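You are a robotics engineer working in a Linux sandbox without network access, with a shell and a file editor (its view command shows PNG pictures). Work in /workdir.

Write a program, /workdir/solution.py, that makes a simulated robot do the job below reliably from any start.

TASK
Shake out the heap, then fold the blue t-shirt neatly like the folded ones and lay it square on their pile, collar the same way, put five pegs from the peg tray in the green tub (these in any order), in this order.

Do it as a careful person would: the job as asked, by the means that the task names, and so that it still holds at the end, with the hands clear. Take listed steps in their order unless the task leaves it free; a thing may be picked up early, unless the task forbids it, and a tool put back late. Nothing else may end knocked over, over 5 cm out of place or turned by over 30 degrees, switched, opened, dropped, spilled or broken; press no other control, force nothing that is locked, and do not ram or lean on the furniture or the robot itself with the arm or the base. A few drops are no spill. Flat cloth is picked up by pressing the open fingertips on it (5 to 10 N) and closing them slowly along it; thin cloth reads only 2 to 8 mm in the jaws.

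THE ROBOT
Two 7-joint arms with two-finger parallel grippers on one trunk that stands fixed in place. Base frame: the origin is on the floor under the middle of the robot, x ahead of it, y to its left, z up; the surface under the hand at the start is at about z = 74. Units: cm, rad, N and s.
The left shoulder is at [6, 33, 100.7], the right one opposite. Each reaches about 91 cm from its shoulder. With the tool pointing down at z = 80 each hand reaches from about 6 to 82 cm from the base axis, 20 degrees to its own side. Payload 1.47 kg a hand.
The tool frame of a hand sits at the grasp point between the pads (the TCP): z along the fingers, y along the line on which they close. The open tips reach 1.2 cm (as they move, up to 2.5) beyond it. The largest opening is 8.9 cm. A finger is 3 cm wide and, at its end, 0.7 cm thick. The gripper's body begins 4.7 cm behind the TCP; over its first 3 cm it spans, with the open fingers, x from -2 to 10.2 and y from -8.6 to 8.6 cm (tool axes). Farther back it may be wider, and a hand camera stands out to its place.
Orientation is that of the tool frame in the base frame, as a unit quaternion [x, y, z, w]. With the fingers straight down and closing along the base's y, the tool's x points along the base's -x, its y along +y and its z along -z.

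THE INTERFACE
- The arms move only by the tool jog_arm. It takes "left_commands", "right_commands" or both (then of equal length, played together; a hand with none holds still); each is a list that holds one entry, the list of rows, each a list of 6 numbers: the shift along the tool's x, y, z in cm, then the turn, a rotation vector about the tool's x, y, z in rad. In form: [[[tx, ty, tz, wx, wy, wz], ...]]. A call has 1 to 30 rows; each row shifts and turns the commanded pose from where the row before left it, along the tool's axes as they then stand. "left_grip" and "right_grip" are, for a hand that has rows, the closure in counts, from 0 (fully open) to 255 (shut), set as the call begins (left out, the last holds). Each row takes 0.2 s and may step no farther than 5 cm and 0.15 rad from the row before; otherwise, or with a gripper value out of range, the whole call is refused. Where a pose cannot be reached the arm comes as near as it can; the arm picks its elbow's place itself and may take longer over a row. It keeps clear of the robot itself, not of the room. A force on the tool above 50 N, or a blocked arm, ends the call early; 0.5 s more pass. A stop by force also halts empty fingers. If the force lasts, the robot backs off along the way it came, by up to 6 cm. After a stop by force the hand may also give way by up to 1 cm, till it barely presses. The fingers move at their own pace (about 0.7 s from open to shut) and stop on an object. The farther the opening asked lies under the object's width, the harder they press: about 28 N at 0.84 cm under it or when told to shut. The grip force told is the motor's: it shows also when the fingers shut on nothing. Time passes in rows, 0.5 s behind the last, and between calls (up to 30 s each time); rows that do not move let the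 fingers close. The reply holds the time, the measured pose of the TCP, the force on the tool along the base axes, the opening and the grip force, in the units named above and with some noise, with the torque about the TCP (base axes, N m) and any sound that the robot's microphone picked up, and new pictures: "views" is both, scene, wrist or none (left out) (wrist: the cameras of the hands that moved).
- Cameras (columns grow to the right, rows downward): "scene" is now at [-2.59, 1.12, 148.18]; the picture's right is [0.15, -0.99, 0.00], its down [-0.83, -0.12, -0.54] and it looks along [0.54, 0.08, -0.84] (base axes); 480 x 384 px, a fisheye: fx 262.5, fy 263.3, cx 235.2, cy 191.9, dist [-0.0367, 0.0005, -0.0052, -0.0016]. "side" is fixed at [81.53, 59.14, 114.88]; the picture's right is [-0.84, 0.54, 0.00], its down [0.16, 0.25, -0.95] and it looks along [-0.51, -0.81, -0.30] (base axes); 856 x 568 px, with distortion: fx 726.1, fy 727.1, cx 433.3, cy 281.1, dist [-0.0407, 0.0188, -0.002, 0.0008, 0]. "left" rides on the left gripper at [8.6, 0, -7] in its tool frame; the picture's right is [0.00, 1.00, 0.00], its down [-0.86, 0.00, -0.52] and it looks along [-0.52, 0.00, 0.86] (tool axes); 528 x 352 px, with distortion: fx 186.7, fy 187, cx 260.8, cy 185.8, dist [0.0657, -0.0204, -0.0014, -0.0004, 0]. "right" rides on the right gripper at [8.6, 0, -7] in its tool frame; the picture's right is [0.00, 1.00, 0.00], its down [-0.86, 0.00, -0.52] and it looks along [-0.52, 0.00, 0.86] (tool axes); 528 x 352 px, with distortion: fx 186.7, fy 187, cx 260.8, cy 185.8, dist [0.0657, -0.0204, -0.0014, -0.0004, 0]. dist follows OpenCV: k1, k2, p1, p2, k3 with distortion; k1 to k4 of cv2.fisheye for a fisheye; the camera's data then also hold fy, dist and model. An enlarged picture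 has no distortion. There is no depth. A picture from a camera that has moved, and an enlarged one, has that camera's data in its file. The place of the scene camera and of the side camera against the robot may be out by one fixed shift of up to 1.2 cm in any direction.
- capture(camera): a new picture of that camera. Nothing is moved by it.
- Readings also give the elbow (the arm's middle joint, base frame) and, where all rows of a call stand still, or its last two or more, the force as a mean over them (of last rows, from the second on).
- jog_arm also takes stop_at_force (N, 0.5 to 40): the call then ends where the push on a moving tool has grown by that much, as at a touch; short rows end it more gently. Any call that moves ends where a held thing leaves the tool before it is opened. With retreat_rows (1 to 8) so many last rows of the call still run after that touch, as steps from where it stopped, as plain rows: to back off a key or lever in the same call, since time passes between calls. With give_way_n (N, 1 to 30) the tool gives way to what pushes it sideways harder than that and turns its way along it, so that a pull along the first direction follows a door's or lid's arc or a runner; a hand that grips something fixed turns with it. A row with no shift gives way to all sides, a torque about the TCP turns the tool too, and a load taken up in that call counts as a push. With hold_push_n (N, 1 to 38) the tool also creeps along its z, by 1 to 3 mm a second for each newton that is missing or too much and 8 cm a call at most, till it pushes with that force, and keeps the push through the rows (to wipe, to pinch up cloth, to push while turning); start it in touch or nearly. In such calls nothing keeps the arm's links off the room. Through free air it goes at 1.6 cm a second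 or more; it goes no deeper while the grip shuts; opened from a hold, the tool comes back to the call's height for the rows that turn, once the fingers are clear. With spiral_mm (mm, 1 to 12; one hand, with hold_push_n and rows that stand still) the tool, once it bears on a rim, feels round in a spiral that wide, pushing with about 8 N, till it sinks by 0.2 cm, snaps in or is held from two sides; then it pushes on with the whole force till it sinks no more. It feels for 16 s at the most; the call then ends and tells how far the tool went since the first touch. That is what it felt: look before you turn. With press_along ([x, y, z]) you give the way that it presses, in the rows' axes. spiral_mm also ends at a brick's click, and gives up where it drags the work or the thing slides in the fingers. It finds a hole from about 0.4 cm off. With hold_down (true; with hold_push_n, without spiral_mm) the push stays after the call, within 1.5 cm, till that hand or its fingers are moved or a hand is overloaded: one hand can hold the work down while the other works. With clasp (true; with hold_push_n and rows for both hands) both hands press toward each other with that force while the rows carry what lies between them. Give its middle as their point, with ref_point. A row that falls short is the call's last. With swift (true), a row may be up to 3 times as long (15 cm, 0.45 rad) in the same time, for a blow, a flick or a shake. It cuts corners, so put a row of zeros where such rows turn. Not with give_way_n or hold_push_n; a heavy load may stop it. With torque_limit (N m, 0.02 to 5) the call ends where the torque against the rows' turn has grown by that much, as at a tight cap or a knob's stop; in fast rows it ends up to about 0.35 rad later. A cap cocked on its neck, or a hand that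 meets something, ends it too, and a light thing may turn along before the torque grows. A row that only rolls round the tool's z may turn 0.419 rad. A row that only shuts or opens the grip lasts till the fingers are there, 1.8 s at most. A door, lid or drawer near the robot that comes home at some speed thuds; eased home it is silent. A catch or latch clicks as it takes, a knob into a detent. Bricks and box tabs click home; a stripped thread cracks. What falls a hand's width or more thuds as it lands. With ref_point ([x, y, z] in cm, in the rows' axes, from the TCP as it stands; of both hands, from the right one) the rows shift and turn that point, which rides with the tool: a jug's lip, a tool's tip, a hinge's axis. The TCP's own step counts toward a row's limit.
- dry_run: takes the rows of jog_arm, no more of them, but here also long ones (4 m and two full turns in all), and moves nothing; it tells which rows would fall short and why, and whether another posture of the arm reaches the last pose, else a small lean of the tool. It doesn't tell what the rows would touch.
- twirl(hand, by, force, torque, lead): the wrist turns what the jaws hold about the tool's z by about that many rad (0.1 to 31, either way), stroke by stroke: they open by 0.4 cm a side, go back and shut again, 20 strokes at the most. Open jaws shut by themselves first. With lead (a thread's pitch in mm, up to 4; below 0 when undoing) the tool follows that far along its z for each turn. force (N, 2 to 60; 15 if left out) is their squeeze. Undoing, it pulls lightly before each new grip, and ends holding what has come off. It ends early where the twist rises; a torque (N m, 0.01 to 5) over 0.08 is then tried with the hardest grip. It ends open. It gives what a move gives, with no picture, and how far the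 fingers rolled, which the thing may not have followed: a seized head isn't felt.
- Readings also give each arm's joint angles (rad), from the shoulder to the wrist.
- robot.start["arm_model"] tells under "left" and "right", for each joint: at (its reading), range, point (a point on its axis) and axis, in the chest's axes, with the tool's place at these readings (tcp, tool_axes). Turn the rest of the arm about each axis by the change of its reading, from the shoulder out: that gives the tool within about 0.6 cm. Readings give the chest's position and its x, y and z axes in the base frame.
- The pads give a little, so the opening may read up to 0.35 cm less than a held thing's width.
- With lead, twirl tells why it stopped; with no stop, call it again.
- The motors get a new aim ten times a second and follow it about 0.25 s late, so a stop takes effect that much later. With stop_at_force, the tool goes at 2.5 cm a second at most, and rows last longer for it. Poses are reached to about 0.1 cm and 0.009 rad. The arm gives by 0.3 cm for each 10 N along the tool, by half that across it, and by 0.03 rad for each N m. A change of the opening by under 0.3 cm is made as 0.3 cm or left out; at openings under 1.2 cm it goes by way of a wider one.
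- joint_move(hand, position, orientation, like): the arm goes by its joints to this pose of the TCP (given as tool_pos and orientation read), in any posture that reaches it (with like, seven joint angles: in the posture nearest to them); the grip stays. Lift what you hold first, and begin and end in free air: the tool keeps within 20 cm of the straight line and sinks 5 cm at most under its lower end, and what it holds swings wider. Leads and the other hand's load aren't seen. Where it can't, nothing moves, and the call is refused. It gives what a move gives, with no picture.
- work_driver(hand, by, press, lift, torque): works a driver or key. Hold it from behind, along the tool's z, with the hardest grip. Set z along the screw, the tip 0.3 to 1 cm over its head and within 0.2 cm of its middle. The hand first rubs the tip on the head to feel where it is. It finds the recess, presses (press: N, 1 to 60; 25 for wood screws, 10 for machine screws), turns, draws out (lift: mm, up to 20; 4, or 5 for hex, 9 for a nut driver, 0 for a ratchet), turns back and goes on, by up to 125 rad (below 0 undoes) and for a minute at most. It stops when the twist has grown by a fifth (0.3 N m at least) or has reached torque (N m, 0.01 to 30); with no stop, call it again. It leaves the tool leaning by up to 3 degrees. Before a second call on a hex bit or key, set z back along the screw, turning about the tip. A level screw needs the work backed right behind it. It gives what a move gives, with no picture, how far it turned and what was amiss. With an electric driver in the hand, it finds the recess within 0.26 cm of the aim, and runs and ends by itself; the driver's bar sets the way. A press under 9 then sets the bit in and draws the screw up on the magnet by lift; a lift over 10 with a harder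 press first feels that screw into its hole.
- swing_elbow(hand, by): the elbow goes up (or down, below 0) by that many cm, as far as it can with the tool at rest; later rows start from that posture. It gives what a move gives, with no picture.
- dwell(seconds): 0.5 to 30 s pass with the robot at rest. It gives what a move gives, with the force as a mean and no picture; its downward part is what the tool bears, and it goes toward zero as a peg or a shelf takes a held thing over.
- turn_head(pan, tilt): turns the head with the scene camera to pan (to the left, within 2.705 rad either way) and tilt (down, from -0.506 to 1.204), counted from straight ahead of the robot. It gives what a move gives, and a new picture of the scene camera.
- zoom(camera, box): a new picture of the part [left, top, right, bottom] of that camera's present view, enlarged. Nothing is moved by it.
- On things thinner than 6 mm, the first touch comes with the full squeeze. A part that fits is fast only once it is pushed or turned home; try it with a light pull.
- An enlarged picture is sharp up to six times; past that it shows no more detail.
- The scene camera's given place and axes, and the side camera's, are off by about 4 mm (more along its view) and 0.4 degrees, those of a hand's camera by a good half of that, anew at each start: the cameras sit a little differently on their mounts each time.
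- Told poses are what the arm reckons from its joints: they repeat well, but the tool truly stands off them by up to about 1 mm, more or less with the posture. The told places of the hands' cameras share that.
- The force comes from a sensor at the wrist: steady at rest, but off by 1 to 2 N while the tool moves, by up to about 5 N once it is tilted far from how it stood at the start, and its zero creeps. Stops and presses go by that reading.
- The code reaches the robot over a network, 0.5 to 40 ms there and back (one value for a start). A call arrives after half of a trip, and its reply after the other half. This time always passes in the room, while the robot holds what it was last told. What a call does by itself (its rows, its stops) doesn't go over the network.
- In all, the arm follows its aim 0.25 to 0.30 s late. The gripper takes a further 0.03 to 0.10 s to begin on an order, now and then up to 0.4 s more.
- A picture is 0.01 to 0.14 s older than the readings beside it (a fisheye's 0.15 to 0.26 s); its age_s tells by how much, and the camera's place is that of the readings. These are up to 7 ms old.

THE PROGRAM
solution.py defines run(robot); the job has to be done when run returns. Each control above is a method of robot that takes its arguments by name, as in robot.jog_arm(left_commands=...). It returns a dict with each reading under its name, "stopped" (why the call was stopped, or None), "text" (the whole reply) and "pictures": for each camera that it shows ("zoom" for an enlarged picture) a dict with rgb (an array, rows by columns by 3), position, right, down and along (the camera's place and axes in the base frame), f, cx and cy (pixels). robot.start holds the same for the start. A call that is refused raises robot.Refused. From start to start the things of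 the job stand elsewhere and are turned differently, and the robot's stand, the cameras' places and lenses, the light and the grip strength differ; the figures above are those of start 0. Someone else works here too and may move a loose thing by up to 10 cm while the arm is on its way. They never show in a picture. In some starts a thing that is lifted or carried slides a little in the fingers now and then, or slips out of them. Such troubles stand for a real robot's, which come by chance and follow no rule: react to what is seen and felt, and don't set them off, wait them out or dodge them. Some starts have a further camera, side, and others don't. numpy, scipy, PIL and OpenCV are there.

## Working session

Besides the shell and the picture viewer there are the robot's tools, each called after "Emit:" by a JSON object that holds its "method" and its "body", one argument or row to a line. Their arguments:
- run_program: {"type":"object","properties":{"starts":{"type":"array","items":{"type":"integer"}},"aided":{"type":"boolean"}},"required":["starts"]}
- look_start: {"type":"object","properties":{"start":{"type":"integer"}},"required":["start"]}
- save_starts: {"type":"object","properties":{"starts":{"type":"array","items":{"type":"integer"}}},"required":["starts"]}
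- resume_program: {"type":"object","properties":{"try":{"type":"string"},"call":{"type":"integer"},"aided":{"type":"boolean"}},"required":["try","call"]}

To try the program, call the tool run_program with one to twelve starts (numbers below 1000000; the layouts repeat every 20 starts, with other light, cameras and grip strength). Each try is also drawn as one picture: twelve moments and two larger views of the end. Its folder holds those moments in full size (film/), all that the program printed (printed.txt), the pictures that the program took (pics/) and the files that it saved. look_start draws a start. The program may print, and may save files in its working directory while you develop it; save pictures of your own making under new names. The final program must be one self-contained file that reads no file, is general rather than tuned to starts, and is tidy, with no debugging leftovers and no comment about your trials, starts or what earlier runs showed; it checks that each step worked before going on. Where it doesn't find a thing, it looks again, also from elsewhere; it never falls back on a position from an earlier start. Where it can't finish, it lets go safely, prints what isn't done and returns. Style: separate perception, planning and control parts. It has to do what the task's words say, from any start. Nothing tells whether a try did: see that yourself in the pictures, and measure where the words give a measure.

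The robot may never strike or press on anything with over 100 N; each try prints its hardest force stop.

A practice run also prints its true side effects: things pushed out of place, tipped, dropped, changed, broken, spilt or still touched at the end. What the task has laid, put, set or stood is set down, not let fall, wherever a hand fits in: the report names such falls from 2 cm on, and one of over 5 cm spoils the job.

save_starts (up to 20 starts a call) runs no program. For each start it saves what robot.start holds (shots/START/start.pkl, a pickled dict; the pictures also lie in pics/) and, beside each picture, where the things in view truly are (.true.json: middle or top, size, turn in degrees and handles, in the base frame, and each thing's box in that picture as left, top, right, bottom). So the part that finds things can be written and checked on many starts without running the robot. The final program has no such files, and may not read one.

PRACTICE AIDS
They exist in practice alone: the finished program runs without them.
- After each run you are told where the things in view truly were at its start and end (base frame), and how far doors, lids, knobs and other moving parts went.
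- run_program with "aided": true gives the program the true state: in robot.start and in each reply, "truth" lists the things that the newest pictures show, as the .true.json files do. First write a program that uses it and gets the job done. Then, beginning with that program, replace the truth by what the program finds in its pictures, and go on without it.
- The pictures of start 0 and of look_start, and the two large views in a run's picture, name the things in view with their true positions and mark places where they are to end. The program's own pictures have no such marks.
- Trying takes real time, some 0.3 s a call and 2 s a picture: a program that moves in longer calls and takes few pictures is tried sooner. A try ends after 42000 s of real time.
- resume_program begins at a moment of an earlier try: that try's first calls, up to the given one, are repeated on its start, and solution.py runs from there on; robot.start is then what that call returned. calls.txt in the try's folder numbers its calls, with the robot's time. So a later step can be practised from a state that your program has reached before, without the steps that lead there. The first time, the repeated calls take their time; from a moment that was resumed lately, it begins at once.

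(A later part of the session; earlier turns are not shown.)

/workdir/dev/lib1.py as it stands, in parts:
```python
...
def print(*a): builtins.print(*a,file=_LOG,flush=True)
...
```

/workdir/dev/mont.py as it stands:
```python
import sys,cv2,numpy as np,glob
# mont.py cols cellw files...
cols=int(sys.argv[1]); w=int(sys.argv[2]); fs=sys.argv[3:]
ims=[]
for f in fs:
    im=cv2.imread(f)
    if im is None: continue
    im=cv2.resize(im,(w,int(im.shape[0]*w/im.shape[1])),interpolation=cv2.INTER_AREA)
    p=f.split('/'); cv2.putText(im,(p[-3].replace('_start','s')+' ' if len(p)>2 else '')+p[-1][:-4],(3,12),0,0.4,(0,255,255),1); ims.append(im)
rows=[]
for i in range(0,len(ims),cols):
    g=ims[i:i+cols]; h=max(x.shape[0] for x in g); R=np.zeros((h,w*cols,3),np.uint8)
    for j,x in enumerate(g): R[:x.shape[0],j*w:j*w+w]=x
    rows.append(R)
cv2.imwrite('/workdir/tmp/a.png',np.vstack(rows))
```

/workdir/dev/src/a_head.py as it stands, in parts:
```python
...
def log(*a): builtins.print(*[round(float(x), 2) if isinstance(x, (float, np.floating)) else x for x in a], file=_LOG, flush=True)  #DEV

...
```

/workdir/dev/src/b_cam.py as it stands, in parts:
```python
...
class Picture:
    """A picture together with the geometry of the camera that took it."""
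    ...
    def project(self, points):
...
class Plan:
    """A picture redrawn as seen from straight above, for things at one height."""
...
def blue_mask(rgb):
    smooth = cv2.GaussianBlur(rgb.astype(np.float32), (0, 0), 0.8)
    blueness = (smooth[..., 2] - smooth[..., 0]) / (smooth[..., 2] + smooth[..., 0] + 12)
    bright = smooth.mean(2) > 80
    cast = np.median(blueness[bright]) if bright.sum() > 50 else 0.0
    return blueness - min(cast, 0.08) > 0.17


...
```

```bash
cd /workdir; ls dev dev/src runs; wc -l dev/src/* dev/e10.py
```

```text
dev:
base0.py
cam.py
camc.py
e10.py
e2.py
e2lib.py
e3.py
e4.py
e5.py
e6.py
e7.py
e8.py
e9.py
kin.py
lib1.py
mk.sh
mont.py
outl.py
src

dev/src:
a_head.py
b_cam.py
d_ctl.py

runs:
002_start1
003_start0
004_start0
005_start0
005_start13
005_start17
005_start5
006_start13
007_start13
008_start13
009_start13
010_start1
010_start11
010_start14
010_start16
010_start18
010_start3
010_start6
010_start7
011_start13
012_start13
013_start13
   60 dev/src/a_head.py
   84 dev/src/b_cam.py
  195 dev/src/d_ctl.py
   54 dev/e10.py
  393 total
```

```bash
cd /workdir; cat dev/src/a_head.py dev/src/b_cam.py dev/src/d_ctl.py dev/e10.py
```

```text
import cv2
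import numpy as np
from scipy.ndimage import gaussian_filter1d
from scipy.spatial.transform import Rotation
import time, json, builtins  #DEV
np.set_printoptions(precision=1, suppress=True, linewidth=170)  #DEV
_LOG = open('log.txt', 'w'); _T0 = time.time()  #DEV
def log(*a): builtins.print(*[round(float(x), 2) if isinstance(x, (float, np.floating)) else x for x in a], file=_LOG, flush=True)  #DEV

TABLE = 74.0
SIDE = {"left": 1, "right": -1}
OTHER = {"left": "right", "right": "left"}


# ---------------------------------------------------------------- geometry

def vec(*values):
    return np.array(values, float)


def norm(v):
    return float(np.linalg.norm(v))


def unit(v):
    return v / max(norm(v), 1e-9)


def heading(angle):
    return vec(np.cos(angle), np.sin(angle))


def bearing(v):
    return float(np.arctan2(v[1], v[0]))


def leftward(v):
    return vec(-v[1], v[0])


def wrap(angle, period=2 * np.pi):
    return (angle + period / 2) % period - period / 2


def turn(rotvec):
    return Rotation.from_rotvec(rotvec).as_matrix()


def rotvec(matrix):
    return Rotation.from_matrix(matrix).as_rotvec()


def resample(points, step, closed=True):
    """Points at equal distances along a polyline."""
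    if closed:
        points = np.vstack([points, points[:1]])
    run_length = np.r_[0, np.cumsum(np.linalg.norm(np.diff(points, axis=0), axis=1))]
    at = np.arange(0, run_length[-1], step)
    return np.column_stack([np.interp(at, run_length, column) for column in points.T])


# -------------------------------------------------------------- perception

class Picture:
    """A picture together with the geometry of the camera that took it."""

    def __init__(self, data):
        self.rgb = data["rgb"]
        self.place = np.array(data["position"], float)
        self.axes = np.array([data["right"], data["down"], data["along"]], float)
        self.focal = vec(data["f"], data.get("fy", data["f"]))
        self.centre = vec(data["cx"], data["cy"])
        self.dist = np.array(data.get("dist", [0] * 5), float)
        self.fisheye = data.get("model") == "fisheye"

    def project(self, points):
        c = (np.asarray(points, float) - self.place) @ self.axes.T
        k = self.dist
        if self.fisheye:
            r = np.hypot(c[..., 0], c[..., 1]) + 1e-9
            angle = np.arctan2(r, c[..., 2])
            gain = angle * np.polyval([k[3], k[2], k[1], k[0], 1], angle ** 2) / r
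            x, y = c[..., 0] * gain, c[..., 1] * gain
        else:
            depth = np.maximum(c[..., 2], 1e-3)
            x, y = c[..., 0] / depth, c[..., 1] / depth
            r2 = np.minimum(x * x + y * y, 3.5)
            gain = np.polyval([k[4], k[1], k[0], 1], r2)
            x, y = (x * gain + 2 * k[2] * x * y + k[3] * (r2 + 2 * x * x),
                    y * gain + 2 * k[3] * x * y + k[2] * (r2 + 2 * y * y))
        return np.stack([x, y], -1) * self.focal + self.centre

    def rays(self, pixels):
        flat = ((np.asarray(pixels, float) - self.centre) / self.focal).reshape(-1, 1, 2)
        undistort = cv2.fisheye.undistortPoints if self.fisheye else cv2.undistortPoints
        xy = undistort(flat, np.eye(3), self.dist[:4] if self.fisheye else self.dist).reshape(-1, 2)
        return np.column_stack([xy, np.ones(len(xy))]) @ self.axes

    def on_plane(self, pixels, axis, value):
        """Where the rays through these pixels meet the plane on which one coordinate has this value."""
        rays = self.rays(pixels)
        return self.place + rays * ((value - self.place[axis]) / rays[:, axis])[:, None]

    def sample(self, points):
        """The colours seen at a grid of points, black where they are out of view."""
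        uv = self.project(points).astype(np.float32)
        return cv2.remap(self.rgb, uv[..., 0], uv[..., 1], cv2.INTER_LINEAR)


class Plan:
    """A picture redrawn as seen from straight above, for things at one height."""

    def __init__(self, picture, z, box, cell=0.2):
        self.x0, x1, self.y0, y1 = box
        self.cell = cell
        self.x, self.y = np.meshgrid(np.arange(self.x0, x1, cell), np.arange(self.y0, y1, cell), indexing="ij")
        self.rgb = picture.sample(np.stack([self.x, self.y, np.full_like(self.x, z)], -1))

    def points(self, mask):
        return np.column_stack([self.x[mask], self.y[mask]])

    def outline(self, mask, step=0.5):
        """The outer edge of a patch, anticlockwise."""
        contours = cv2.findContours(mask.astype(np.uint8), cv2.RETR_EXTERNAL, cv2.CHAIN_APPROX_NONE)[0]
        edge = max(contours, key=len)[:, 0, ::-1] * self.cell + [self.x0, self.y0]
        if cv2.contourArea(edge.astype(np.float32), oriented=True) < 0:
            edge = edge[::-1]
        return resample(gaussian_filter1d(edge, 1.5, axis=0, mode="wrap"), step)


def blue_mask(rgb):
    smooth = cv2.GaussianBlur(rgb.astype(np.float32), (0, 0), 0.8)
    blueness = (smooth[..., 2] - smooth[..., 0]) / (smooth[..., 2] + smooth[..., 0] + 12)
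    bright = smooth.mean(2) > 80
    cast = np.median(blueness[bright]) if bright.sum() > 50 else 0.0
    return blueness - min(cast, 0.08) > 0.17


def patches(mask, least=1):
    """The connected parts of a mask that have so many pixels, the largest first."""
    count, labels, stats, _ = cv2.connectedComponentsWithStats(mask.astype(np.uint8))
    order = 1 + np.argsort(-stats[1:count, cv2.CC_STAT_AREA])
    return [labels == i for i in order if stats[i, cv2.CC_STAT_AREA] >= least]


# ----------------------------------------------------------------- control

TIP = 2.5          # how far the nearly shut fingertips reach beyond the TCP
STRETCH = 63.6     # the longest distance from shoulder to wrist that is used
DOWN = np.diag([1.0, -1.0, -1.0])
SHOULDER = {hand: vec(6, 33 * side, 100.7) for hand, side in SIDE.items()}


class Trouble(Exception):
    """A step that could not be done."""


def lean_needed(hand, tip):
    """The least lean away from the shoulder with which the fingertips reach a point, and what is then left over."""
    offset = tip - SHOULDER[hand]
    lean = np.linspace(0, 2.2, 221)
    out = norm(offset[:2]) - (24.7 + TIP) * np.sin(lean) - 7.6 * np.cos(lean)
    up = offset[2] + (24.7 + TIP) * np.cos(lean) - 7.6 * np.sin(lean)
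    spare = STRETCH - np.hypot(out, up)
    best = np.argmax(spare >= 0) if spare.max() >= 0 else np.argmax(spare)
    return lean[best], spare.max()


def tool_pose(hand, aim):
    """The TCP's pose for an aim: fingertips' x, y, z, bearing of the hand camera, least lean, sideways tilt."""
    tip, (yaw, lean, tilt) = aim[:3], aim[3:]
    lean = max(lean, lean_needed(hand, tip)[0])
    outward = unit((tip - SHOULDER[hand])[:2])
    axes = turn(lean * vec(outward[1], -outward[0], 0)) @ turn([0, 0, yaw]) @ turn([tilt, 0, 0]) @ DOWN
    return tip - TIP * axes[:, 2], axes


def aim(xy, z, yaw=0.0, lean=0.0, tilt=0.0):
    return vec(xy[0], xy[1], z, yaw, lean, tilt)


def closure(opening):
    return int(np.interp(opening, [0, 4.0, 4.75, 5.4, 8.87], [245, 140, 120, 100, 0])) if opening else 255


def solve_arm(model, chest, position, axes):
    """Joint angles for a pose of the TCP, near the posture with the elbow up and the wrist unwound."""
    angles = vec(0, -0.2, 0, 1.8, 0, 1.5, 0)
    for _ in range(60):
        spin, shift, joints = np.eye(3), np.array(chest, float), []
        for point, axis, change in zip(np.array(model["point"]), np.array(model["axis"]), angles - model["at"]):
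            joints.append((spin @ point + shift, spin @ axis))
            own = turn(unit(axis) * change)
            shift, spin = shift + spin @ (point - own @ point), spin @ own
        tcp = spin @ model["tcp"] + shift
        error = np.r_[(position - tcp) / 30, rotvec(axes @ (spin @ np.transpose(model["tool_axes"])).T)]
        jacobian = np.array([np.r_[np.cross(axis, tcp - point) / 30, axis] for point, axis in joints]).T
        step = jacobian.T @ np.linalg.solve(jacobian @ jacobian.T + 0.003 * np.eye(6), error)
        angles = np.clip(angles + step * min(1, 0.3 / (np.abs(step).max() + 1e-9)), *np.transpose(model["range"]))
    return angles


class Arms:
    """Moves the hands by aims for their fingertips, and takes pictures."""

    def __init__(self, robot):
        self.robot = robot
        self.state = robot.start
        self.aims = {}
        self.view = None
        self.calls = 0; self.reply = robot.start  #DEV

    def call(self, name, **arguments):
        reply = getattr(self.robot, name)(**arguments)
        self.calls += 1; self.reply = reply  #DEV
        if reply.get('stopped') and 'stop_at_force' not in arguments: log('   STOPPED', name, reply['stopped'])  #DEV
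        if "left_tool_pos" in reply:
            self.state = reply
        return reply

    def note(self, tag):  #DEV
        r = self.state  #DEV
        log(f"[{self.calls} {r['clock']}s {time.time() - _T0:.0f}] {tag} L", self.tip('left'), r['left_opening'], vec(*r['left_force']), 'R', self.tip('right'), r['right_opening'], vec(*r['right_force']))  #DEV
        t = self.truth()  #DEV
        if t: log('      hem', t['own_corners'][:2], 'slv', t['own_corners'][2:], 'neck', t['neck'], 'open', t['lies_open'], 'top', t['top_z'])  #DEV
    def truth(self, name='blue t-shirt'):  #DEV
        return next((t for t in self.reply.get('truth', []) if t['name'] == name), None)  #DEV
    def pose(self, hand):
        return vec(*self.state[hand + "_tool_pos"]), Rotation.from_quat(self.state[hand + "_orientation"]).as_matrix()

    def tip(self, hand):
        position, axes = self.pose(hand)
        return position + TIP * axes[:, 2]

    def opening(self, hand):
        return self.state[hand + "_opening"]

    def force(self, hand):
        return vec(*self.state[hand + "_force"])

    def shifted(self, hand, x=0.0, y=0.0, z=0.0):
        return self.aims[hand] + vec(x, y, z, 0, 0, 0)

    def take_posture(self, hand, target):
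        position, axes = tool_pose(hand, target)
        like = solve_arm(self.robot.start["arm_model"][hand], self.state["chest position"], position, axes)
        self.call("joint_move", hand=hand, position=position.tolist(), like=like.tolist(),
                  orientation=Rotation.from_matrix(axes).as_quat().tolist())
        self.aims[hand] = target

    def _path(self, waypoints, hands, step, twist):
        """Poses for all moving hands, row by row, and the aims that belong to them."""
        now = {hand: np.r_[self.tip(hand), self.aims[hand][3:]] for hand in hands}
        slack = {hand: rotvec(self.pose(hand)[1] @ tool_pose(hand, now[hand])[1].T) for hand in hands}
        rows = [{hand: self.pose(hand) + (now[hand],) for hand in hands}]
        for waypoint in waypoints:
            goal = {hand: waypoint.get(hand, now[hand]) for hand in hands}

            def between(part):
                poses = {}
                for hand in hands:
                    target = now[hand] + (goal[hand] - now[hand]) * part
                    axes = turn(slack[hand] * (1 - part)) @ tool_pose(hand, target)[1]
                    poses[hand] = target[:3] - TIP * axes[:, 2], axes, target
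                return poses

            longest = max(norm((goal[hand] - now[hand])[:3]) for hand in hands)
            count = max(1, int(np.ceil(longest / waypoint.get("step", step))))
            for i in range(count):
                end = between((i + 1) / count)
                start = rows[-1]
                parts = max(max(norm(rotvec(start[hand][1].T @ end[hand][1])) / twist,
                                norm(end[hand][0] - start[hand][0]) / (twist * 35)) for hand in hands)
                parts = max(1, int(np.ceil(parts)))
                for k in range(1, parts + 1):
                    rows.append({hand: (start[hand][0] + (end[hand][0] - start[hand][0]) * k / parts,
                                        start[hand][1] @ turn(rotvec(start[hand][1].T @ end[hand][1]) * k / parts),
                                        end[hand][2]) for hand in hands})
            now, slack = goal, {hand: np.zeros(3) for hand in hands}
        return rows[1:]

    def move(self, *waypoints, step=4.5, jaws=None, **options):
        """Goes through the waypoints, each a dict of aims by hand. Tells whether the last one was reached."""
        hands = [hand for hand in SIDE if any(hand in waypoint for waypoint in waypoints)]
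        rows = self._path(waypoints, hands, step, 0.4 if options.get("swift") else 0.135)
        for first in range(0, len(rows), 30):
            batch, arguments = rows[first:first + 30], dict(options)
            for hand in hands:
                poses = [self.pose(hand)] + [row[hand][:2] for row in batch]
                arguments[hand + "_commands"] = [[np.r_[axes.T @ (there - here), rotvec(axes.T @ next_axes)].tolist()
                                                  for (here, axes), (there, next_axes) in zip(poses, poses[1:])]]
                self.aims[hand] = batch[-1][hand][2]
            for hand, opening in (jaws or {}).items():
                arguments[hand + "_grip"] = closure(opening)
            stopped = self.call("jog_arm", **arguments)["stopped"]
            if stopped or any(norm(self.pose(hand)[0] - batch[-1][hand][0]) > 1.5 for hand in hands):
                if not stopped: log('   SHORT', [(hand, batch[-1][hand][2], self.tip(hand), self.state[hand + '_joint angles']) for hand in hands], [l for l in self.state['text'].split('\n') if not l.startswith(('left_', 'right_', 'chest', 'clock', 'head'))])  #DEV
                for hand in hands:
                    nearest = min(batch, key=lambda row: norm(row[hand][0] - self.pose(hand)[0]))
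                    self.aims[hand] = np.r_[self.tip(hand), nearest[hand][2][3:]]
                return False
        return True

    def still(self, hands, rows=1, jaws=None, **options):
        """Rows without motion, to work the jaws or to press."""
        for hand in hands:
            options[hand + "_commands"] = [[[0] * 6] * rows]
            if jaws is not None:
                options[hand + "_grip"] = closure(jaws)
        return self.call("jog_arm", **options)

    def look(self, pan=0.15, tilt=0.8):
        self.view = Picture(self.call("turn_head", pan=pan, tilt=tilt)["pictures"]["scene"])
        return self.view

    def capture(self, camera):
        return Picture(self.call("capture", camera=camera)["pictures"][camera])

    def zoom(self, points, camera="scene", view=None):
        """An enlarged picture that holds these points."""
        view = view or self.view
        pixels = view.project(points)
        size = view.rgb.shape[1::-1]
        box = np.r_[np.clip(pixels.min(0), 0, size), np.clip(pixels.max(0), 0, size)]
        return Picture(self.call("zoom", camera=camera, box=[int(side) for side in box])["pictures"]["zoom"])

    def pinch(self, targets, opening=4.7, push=7):
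        """Presses the fingertips on the cloth at these aims and shuts them along it."""
        above = {hand: target + vec(0, 0, 9, 0, 0, 0) for hand, target in targets.items()}
        near = {hand: target + vec(0, 0, 0.4 + 1.6 * np.sin(lean_needed(hand, target[:3])[0]), 0, 0, 0)
                for hand, target in targets.items()}
        if not self.move(above, near, jaws=dict.fromkeys(targets, opening)):
            return False
        self.still(targets, 4, hold_push_n=push)
        self.note('pressed')  #DEV
        self.still(targets, 6, jaws=0, hold_push_n=push)
        self.note('shut')  #DEV
        return True

def shirt_outline(A,y0=-28,y1=40,z=74.6):
    pic=A.zoom([[20,y1,74],[20,y0,74],[95,(y0+y1)/2,74]]); pl=Plan(pic,z,(12,100,y0,y1)); m=patches(blue_mask(pl.rgb))[0]
    return pl.outline(m)
def park(A):
    A.move({h:A.shifted(h,z=max(0,88-A.aims[h][2])) for h in SIDE},{'left':aim((42,48),102),'right':aim((42,-32),102)})
def neck(P):
    H=np.sort(cv2.convexHull(P.astype(np.float32),returnPoints=False)[:,0]); best=None
    for i,j in zip(H,np.roll(H,-1)):
        e=P[j]-P[i]; L=norm(e); n=leftward(e/L)
        if 10<L<18 and n[0]>0.85 and (best is None or P[i,0]+P[j,0]<best[0]): best=(P[i,0]+P[j,0],(P[i]+P[j])/2,n)
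    return best[1]
def frame(P):
    o=neck(P); far=P[P[:,0]>P[:,0].max()-25]; far=far[far[:,0]<P[:,0].max()-7]
    mid=(far[:,1].max()+far[:,1].min())/2; c=(far[far[:,1]>mid].mean(0)+far[far[:,1]<mid].mean(0))/2
    return o,unit(c-o)
def edge(Q,s,u0,w=1.5):
    m=np.abs(Q[:,0]-u0)<w; return s*np.max(s*Q[m,1])
def run(robot):
    A=Arms(robot); d=np.radians; yc=8
    A.aims={h:aim((86,yc+SIDE[h]*22.7),77,-SIDE[h]*d(45),0.3) for h in SIDE}
    A.view=A.capture('scene')
    A.move({h:aim((88.5,yc+SIDE[h]*22.5),75.8,-SIDE[h]*d(45),0.3) for h in SIDE},step=2)
    A.still(SIDE,jaws=4); park(A); A.note('laid')
    P=shirt_outline(A); o,u=frame(P); v=leftward(u); Q=np.c_[(P-o)@u,(P-o)@v]; log('frame',o,u,Q.min(0),Q.max(0))
    T={}
    for h,s in SIDE.items():
        B=Q[(Q[:,0]>9)&(Q[:,0]<22)]; q=B[np.argmax(s*B[:,1])]; log(h,q)
        T[h]=aim(o+u*(q[0]+1)+v*(q[1]-s*3.5),74.2,0)
    A.move({h:T[h]+vec(0,0,14,0,0,0) for h in SIDE}); A.pinch(T,opening=4)
    A.move({h:A.shifted(h,z=4) for h in SIDE},step=2)
    for k in range(12):
        A.move({h:A.shifted(h,y=SIDE[h]*0.8) for h in SIDE}); A.note('stretch')
        if A.force('right')[1]-A.force('left')[1]>3: break
    A.zoom([[20,40,74],[20,-28,74],[60,8,74]])
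    A.move({h:A.shifted(h,y=-SIDE[h]*0.5,z=-2) for h in SIDE}); A.still(SIDE,jaws=4); park(A); A.note('stretched')
    P=shirt_outline(A); o,u=frame(P); v=leftward(u); a0=bearing(u)
    for h in ('right','left'):
        s=SIDE[h]; g=OTHER[h]
        Q=np.c_[(P-o)@u,(P-o)@v]; L=Q[:,0].max(); log('frame',o,u,Q.min(0),Q.max(0))
        f=14.3
        if h=='left': f=28.6+np.mean([edge(Q,-1,x) for x in (12,20,30,40,50)]); log('f',f,[edge(Q,-1,x) for x in (6,12,20,30,40,50,58)])
        uf=L-5; vf=s*edge(Q,s,uf)-1.0
        sh=Q[(s*Q[:,1]>23)&(s*Q[:,1]<25)]; i=np.argmin(sh[:,0]); un=sh[i,0]+0.9; vn=s*sh[i,1]-0.5; log('far',uf,vf,'near',un,vn)
        W=lambda a,b:o+u*a+v*s*b
        T={h:aim(W(uf,vf),74.2,a0),g:aim(W(un,vn),74.2,a0+s*d(54),0.5)}
        A.move({h:T[h]+vec(0,0,16,0,0,0),g:aim(W(un,0),92,a0+s*d(54),0.5)})
        A.pinch(T,opening=4)
        rf=vf-2.0-f; rn=vn-1.2-f
        def at(t,hgt,**k): return dict({h:aim(W(uf,f+rf*t),74.5+hgt*rf+1.5*(t<0),a0),g:aim(W(un,f+rn*t),74.5+hgt*rn+1.5*(t<0),a0+s*d(54)*t,0.5)},**k)
        A.move(at(0.75,0.45),at(0,0.9),at(-0.6,0.5),at(-1,0.1),step=2.2); A.note('folded')
        A.zoom([[20,40,74],[20,-28,74],[95,8,74]])
        A.still(SIDE,jaws=4); park(A); A.note('side '+h)
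        P=shirt_outline(A)
    o=neck(P); Q=np.c_[(P-o)@u,(P-o)@v]; L=Q[:,0].max(); log('strip',L,[(round(edge(Q,-1,x),1),round(edge(Q,1,x),1)) for x in (6,12,20,30,40,50,58)])
```

Emit:
{"method": "resume_program", "body": {
  "try": "013_start13",
  "call": 70,
  "aided": true
}}

```text
start 13: the program crashed; ended at 155 s after 5 calls; force stops 0; side effects: none; picture: runs/014_start13/film.png
truly, at the start (base frame, cm): blue t-shirt middle [54.7, 9.7, 78.4], its own corners (two of the hem, then the upper outer ends) [[45.2, 8.8, 74.5], [55.7, 11.5, 74.2], [46.7, -3.0, 75.1], [47.7, 15.7, 74.1]], the middle of its top edge [65.6, 6.5, 74.5], 12% lying open; peg middle [40.9, -22.3, 75.3], turned 77.0 degrees; tub top [57.7, -32.7, 74.4], turned -94.0 degrees; peg middle [38.1, -29.9, 75.3], turned 78.0 degrees; peg middle [37.7, -38.0, 75.3], turned 80.0 degrees; peg middle [37.9, -34.0, 75.3], turned 71.0 degrees; peg middle [40.7, -26.4, 75.3], turned 70.0 degrees; peg tray middle [38.9, -30.1, 74.6], turned 75.0 degrees; green tub middle [57.7, -32.7, 77.0], turned -94.0 degrees
truly, at the end (base frame, cm): blue t-shirt middle [57.3, 6.1, 74.4], its own corners (two of the hem, then the upper outer ends) [[93.2, -15.4, 76.3], [91.2, 29.8, 75.0], [38.0, 37.0, 76.1], [38.6, -14.6, 75.9]], the middle of its top edge [27.0, 4.2, 74.3], 92% lying open; peg middle [40.9, -22.3, 75.3], turned 77.0 degrees; tub top [57.7, -32.7, 74.4], turned -94.0 degrees; peg middle [38.1, -29.9, 75.3], turned 78.0 degrees; peg middle [37.7, -38.0, 75.3], turned 80.0 degrees; peg middle [37.9, -34.0, 75.3], turned 71.0 degrees; peg middle [40.7, -26.4, 75.3], turned 70.0 degrees; folded t-shirt middle [50.1, 54.3, 77.4], turned -88.0 degrees; peg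 tray middle [38.9, -30.1, 74.6], turned 75.0 degrees; folded t-shirt middle [51.2, 54.8, 75.4], turned -88.0 degrees; linen tray middle [50.5, 54.4, 74.6], turned -88.0 degrees; green tub middle [57.7, -32.7, 77.0], turned -94.0 degrees
Traceback (most recent call last):
  File "solution.py", line 363, in run
    P=shirt_outline(A); o,u=frame(P); v=leftward(u); Q=np.c_[(P-o)@u,(P-o)@v]; log('frame',o,u,Q.min(0),Q.max(0))
  File "solution.py", line 341, in shirt_outline
    pic=A.zoom([[20,y1,74],[20,y0,74],[95,(y0+y1)/2,74]]); pl=Plan(pic,z,(12,100,y0,y1)); m=patches(blue_mask(pl.rgb))[0]
                                                                                            ~~~~~~~~~~~~~~~~~~~~~~~~~~^^^
IndexError: list index out of range
```

```bash
cd /workdir; cat runs/014_start13/log.txt; ls runs/014_start13/pics; tail -8 runs/014_start13/calls.txt
```

```text
[4 154.6s 219] laid L [ 42.1  47.9 102. ] 4.0 [ 0.   0.4 -0.3] R [ 42.  -32.  102.1] 4.03 [-0.1  0.2 -0.1]
      hem [[93.2, -15.4, 76.3], [91.2, 29.8, 75.0]] slv [[38.0, 37.0, 76.1], [38.6, -14.6, 75.9]] neck [27.0, 4.2, 74.3] open 0.92 top 77.4
094_scene.json
094_scene.png
098_zoom.json
098_zoom.png
68 140.8 s jog_arm
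69 140.9 s capture
70 147.6 s jog_arm
71 147.6 s capture
72 148.7 s jog_arm
73 149.8 s jog_arm
74 154.6 s jog_arm
75 154.6 s zoom
```

```bash
cd /workdir; python3 dev/mont.py 2 640 runs/014_start13/pics/094_scene.png runs/014_start13/pics/098_zoom.png; cat runs/014_start13/pics/098_zoom.json | head -50; cat runs/014_start13/pics/094_scene.json
```

```text
{"position": [-1.31, 1.34, 149.85], "right": [0.1494, -0.9888, 0.0], "down": [-0.708, -0.107, -0.698], "along": [0.6902, 0.1043, -0.7161], "f": 484.2, "cx": 245.4, "cy": 122.1, "age_s": 0.196}{"position": [-1.3, 1.34, 149.85], "right": [0.1494, -0.9888, 0.0], "down": [-0.7081, -0.107, -0.698], "along": [0.6901, 0.1043, -0.7161], "f": 262.5, "cx": 235.2, "cy": 191.9, "fy": 263.3, "dist": [-0.0367, 0.0005, -0.0052, -0.0016], "model": "fisheye", "age_s": 0.211}
```

View /workdir/tmp/a.png

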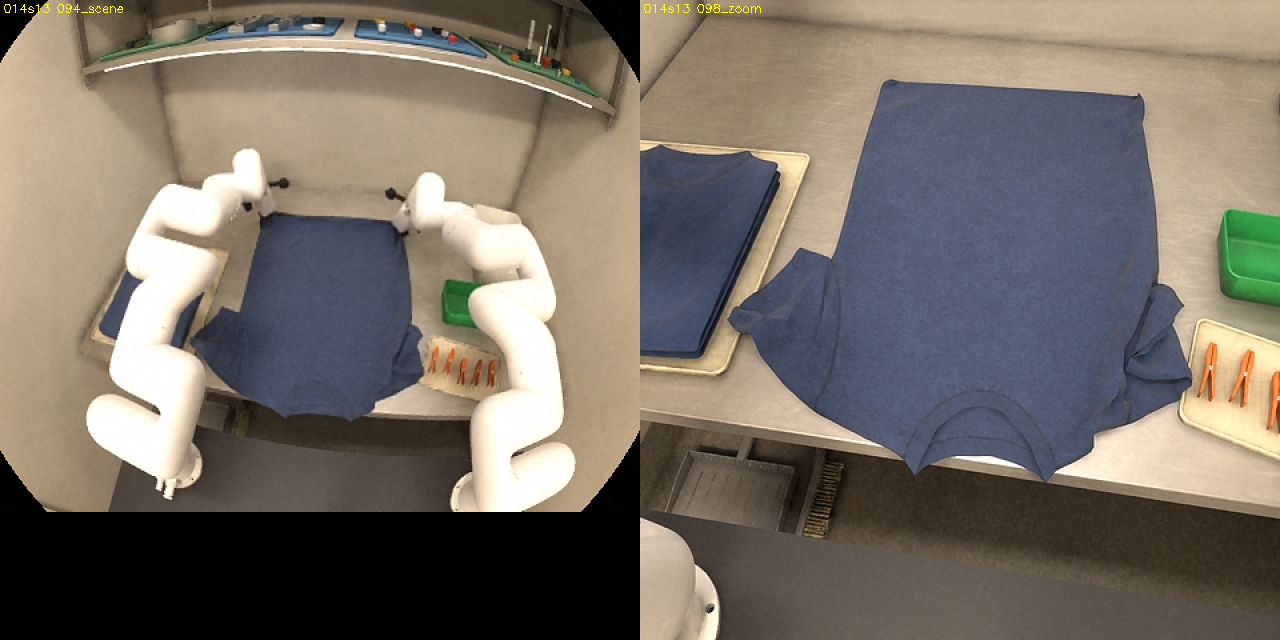

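```bash
cd /workdir; cat > tmp/t1.py <<'E'
import json,sys
from PIL import Image
exec(open('dev/src/a_head.py').read().replace("open('log.txt', 'w')","sys.stdout")); exec(open('dev/src/b_cam.py').read())
def load(f):
    d=json.load(open(f[:-4]+'.json')); d['rgb']=np.array(Image.open(f).convert('RGB')); return Picture(d)
p=load('runs/014_start13/pics/098_zoom.png')
pl=Plan(p,74.6,(12,100,-28,40)); print(pl.rgb.shape,pl.rgb[200,170], pl.rgb[420,170])
m=blue_mask(pl.rgb); print(m.sum())
E
python3 tmp/t1.py; cat dev/cam.py | head -60; cat dev/mk.sh
```

```text
(440, 340, 3) [ 88  99 125] [196 174 148]
0
import numpy as np, cv2, json
class Cam:
    def __init__(s, d):
        s.p=np.array(d['position'],float); s.R=np.array([d['right'],d['down'],d['along']],float)
        s.f=d['f']; s.fy=d.get('fy',d['f']); s.cx=d['cx']; s.cy=d['cy']; s.dist=np.array(d.get('dist',[0]*5),float); s.model=d.get('model','radial'); s.rgb=d.get('rgb')
    def project(s,P):
        P=np.asarray(P,float); c=(P-s.p)@s.R.T
        k=s.dist
        if s.model=='fisheye':
            r=np.hypot(c[...,0],c[...,1])+1e-9; th=np.arctan2(r,c[...,2]); t2=th*th
            d=th*(1+t2*(k[0]+t2*(k[1]+t2*(k[2]+t2*k[3]))))/r
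            x,y=c[...,0]*d,c[...,1]*d
        else:
            z=np.maximum(c[...,2],1e-3); x,y=c[...,0]/z,c[...,1]/z; r2=np.minimum(x*x+y*y,3.5)
            g=1+r2*(k[0]+r2*(k[1]+r2*k[4]))
            x,y=x*g+2*k[2]*x*y+k[3]*(r2+2*x*x), y*g+k[2]*(r2+2*y*y)+2*k[3]*x*y
        return np.stack([x*s.f+s.cx,y*s.fy+s.cy],-1)
    def ray(s,uv):
        uv=np.asarray(uv,float); sh=uv.shape[:-1]; K=np.array([[s.f,0,s.cx],[0,s.fy,s.cy],[0,0,1]])
        pts=uv.reshape(-1,1,2)
        if s.model=='fisheye': n=cv2.fisheye.undistortPoints(pts,K,s.dist[:4])
        else: n=cv2.undistortPoints(pts,K,s.dist)
        n=n.reshape(-1,2); d=np.c_[n,np.ones(len(n))]@s.R
        return (d/np.linalg.norm(d,axis=1,keepdims=True)).reshape(*sh,3)
    def on_z(s,uv,z):
        d=s.ray(uv); return s.p+d*((z-s.p[2])/d[...,2])[...,None]
def load(path):
    path=path.replace('.png',''); d=json.load(open(path+'.json')); d['rgb']=cv2.imread(path+'.png')[:,:,::-1].copy(); return Cam(d)
def topview(c,z,x0=15,x1=110,y0=-75,y1=95,res=0.2,grid=True):
    xs=np.arange(x1,x0,-res); ys=np.arange(y1,y0,-res)
    X,Y=np.meshgrid(xs,ys,indexing='ij'); uv=c.project(np.stack([X,Y,np.full_like(X,z)],-1)).astype(np.float32)
    im=cv2.remap(c.rgb,uv[...,0],uv[...,1],cv2.INTER_CUBIC)[:,:,::-1].copy()
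    if grid:
        for x in range(int(np.ceil(x0/10)*10),int(x1),10):
            r=min(int((x1-x)/res),im.shape[0]-1); im[r,::6]=(0,255,255); cv2.putText(im,str(x),(2,r-2),0,0.4,(0,255,255),1)
        for y in range(int(np.ceil(y0/10)*10),int(y1),10):
            r=min(int((y1-y)/res),im.shape[1]-1); im[::6,r]=(0,255,255); cv2.putText(im,str(y),(r+2,12),0,0.4,(0,255,255),1)
    return im
#!/bin/bash
cd /workdir; cat "$@" > solution.py; python3 -m py_compile solution.py && echo built; date
```

```bash
cd /workdir; ls shots | head -30; ls shots/3 shots/3/pics; python3 dev/mont.py 5 320 $(for i in $(seq 0 19); do echo shots/$i/pics/000_scene.png; done)
```

```text
0
1
10
11
12
13
14
15
16
17
18
19
2
3
4
5
6
7
8
9
shots/3:
pics
start.pkl

shots/3/pics:
000_left.json
000_left.png
000_left.true.json
000_right.json
000_right.png
000_right.true.json
000_scene.json
000_scene.png
000_scene.true.json
000_side.json
000_side.png
000_side.true.json
```

View /workdir/tmp/a.png

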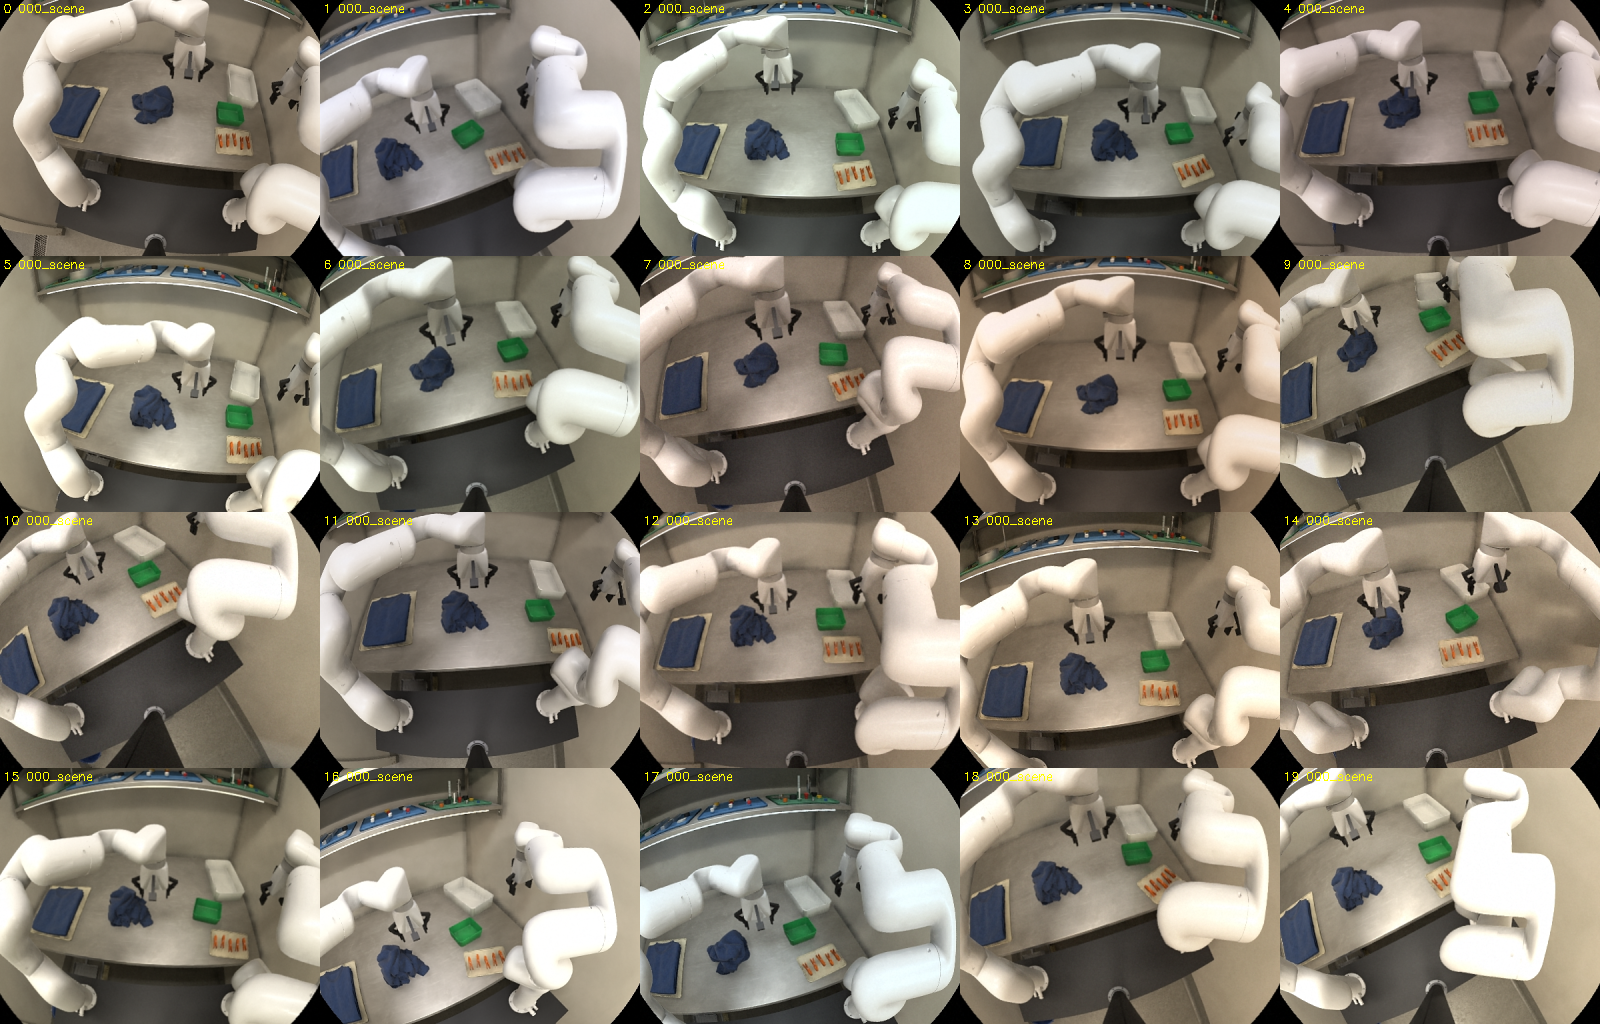

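```bash
cd /workdir; cat > dev/off.py <<'E'
import json,sys,glob
from PIL import Image
exec(open('/workdir/dev/src/a_head.py').read().replace("open('log.txt', 'w')","sys.stdout")); exec(open('/workdir/dev/src/b_cam.py').read())
def load(f):
    d=json.load(open(f[:-4]+'.json')); d['rgb']=np.array(Image.open(f).convert('RGB')); return Picture(d)
def show(rgb,f='/workdir/tmp/a.png'): Image.fromarray(rgb).save(f)
E
cat > tmp/t1.py <<'E'
exec(open('dev/off.py').read())
np.set_printoptions(precision=2)
for i in range(20):
    p=load(f'shots/{i}/pics/000_scene.png'); T=json.load(open(f'shots/{i}/pics/000_scene.true.json'))
    T=T if isinstance(T,list) else T['things']
    s=cv2.GaussianBlur(p.rgb.astype(np.float32),(0,0),0.8); t=np.log((s[...,2]+8)/(s[...,0]+8)); g=np.log((s[...,1]+8)/(s[...,0]+8))
    def at(c,r=2):
        uv=p.project(np.array(c,float)).round().astype(int); 
        if not(3<uv[0]<476 and 3<uv[1]<380): return np.array([9,9,9.])
        sl=np.s_[uv[1]-r:uv[1]+r+1,uv[0]-r:uv[0]+r+1]; return np.array([t[sl].mean(),g[sl].mean(),s[sl].mean()])
    sh=[x for x in T if x['name']=='blue t-shirt'][0]; pl=[x for x in T if x['name']=='folded t-shirt']
    ok=(s.max(2)>40)&(s.max(2)<245)
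    print(i,'heap',at(sh['middle']),'pile',at(pl[0]['middle']) if pl else None,'table',at([35,5,74]),'mat',at([10,5,0]),'pct',np.percentile(t[ok],[10,25,50]))
E
python3 tmp/t1.py
```

```text
Traceback (most recent call last):
  File "/workdir/tmp/t1.py", line 13, in <module>
    print(i,'heap',at(sh['middle']),'pile',at(pl[0]['middle']) if pl else None,'table',at([35,5,74]),'mat',at([10,5,0]),'pct',np.percentile(t[ok],[10,25,50]))
                      ~~^^^^^^^^^^
KeyError: 'middle'
```

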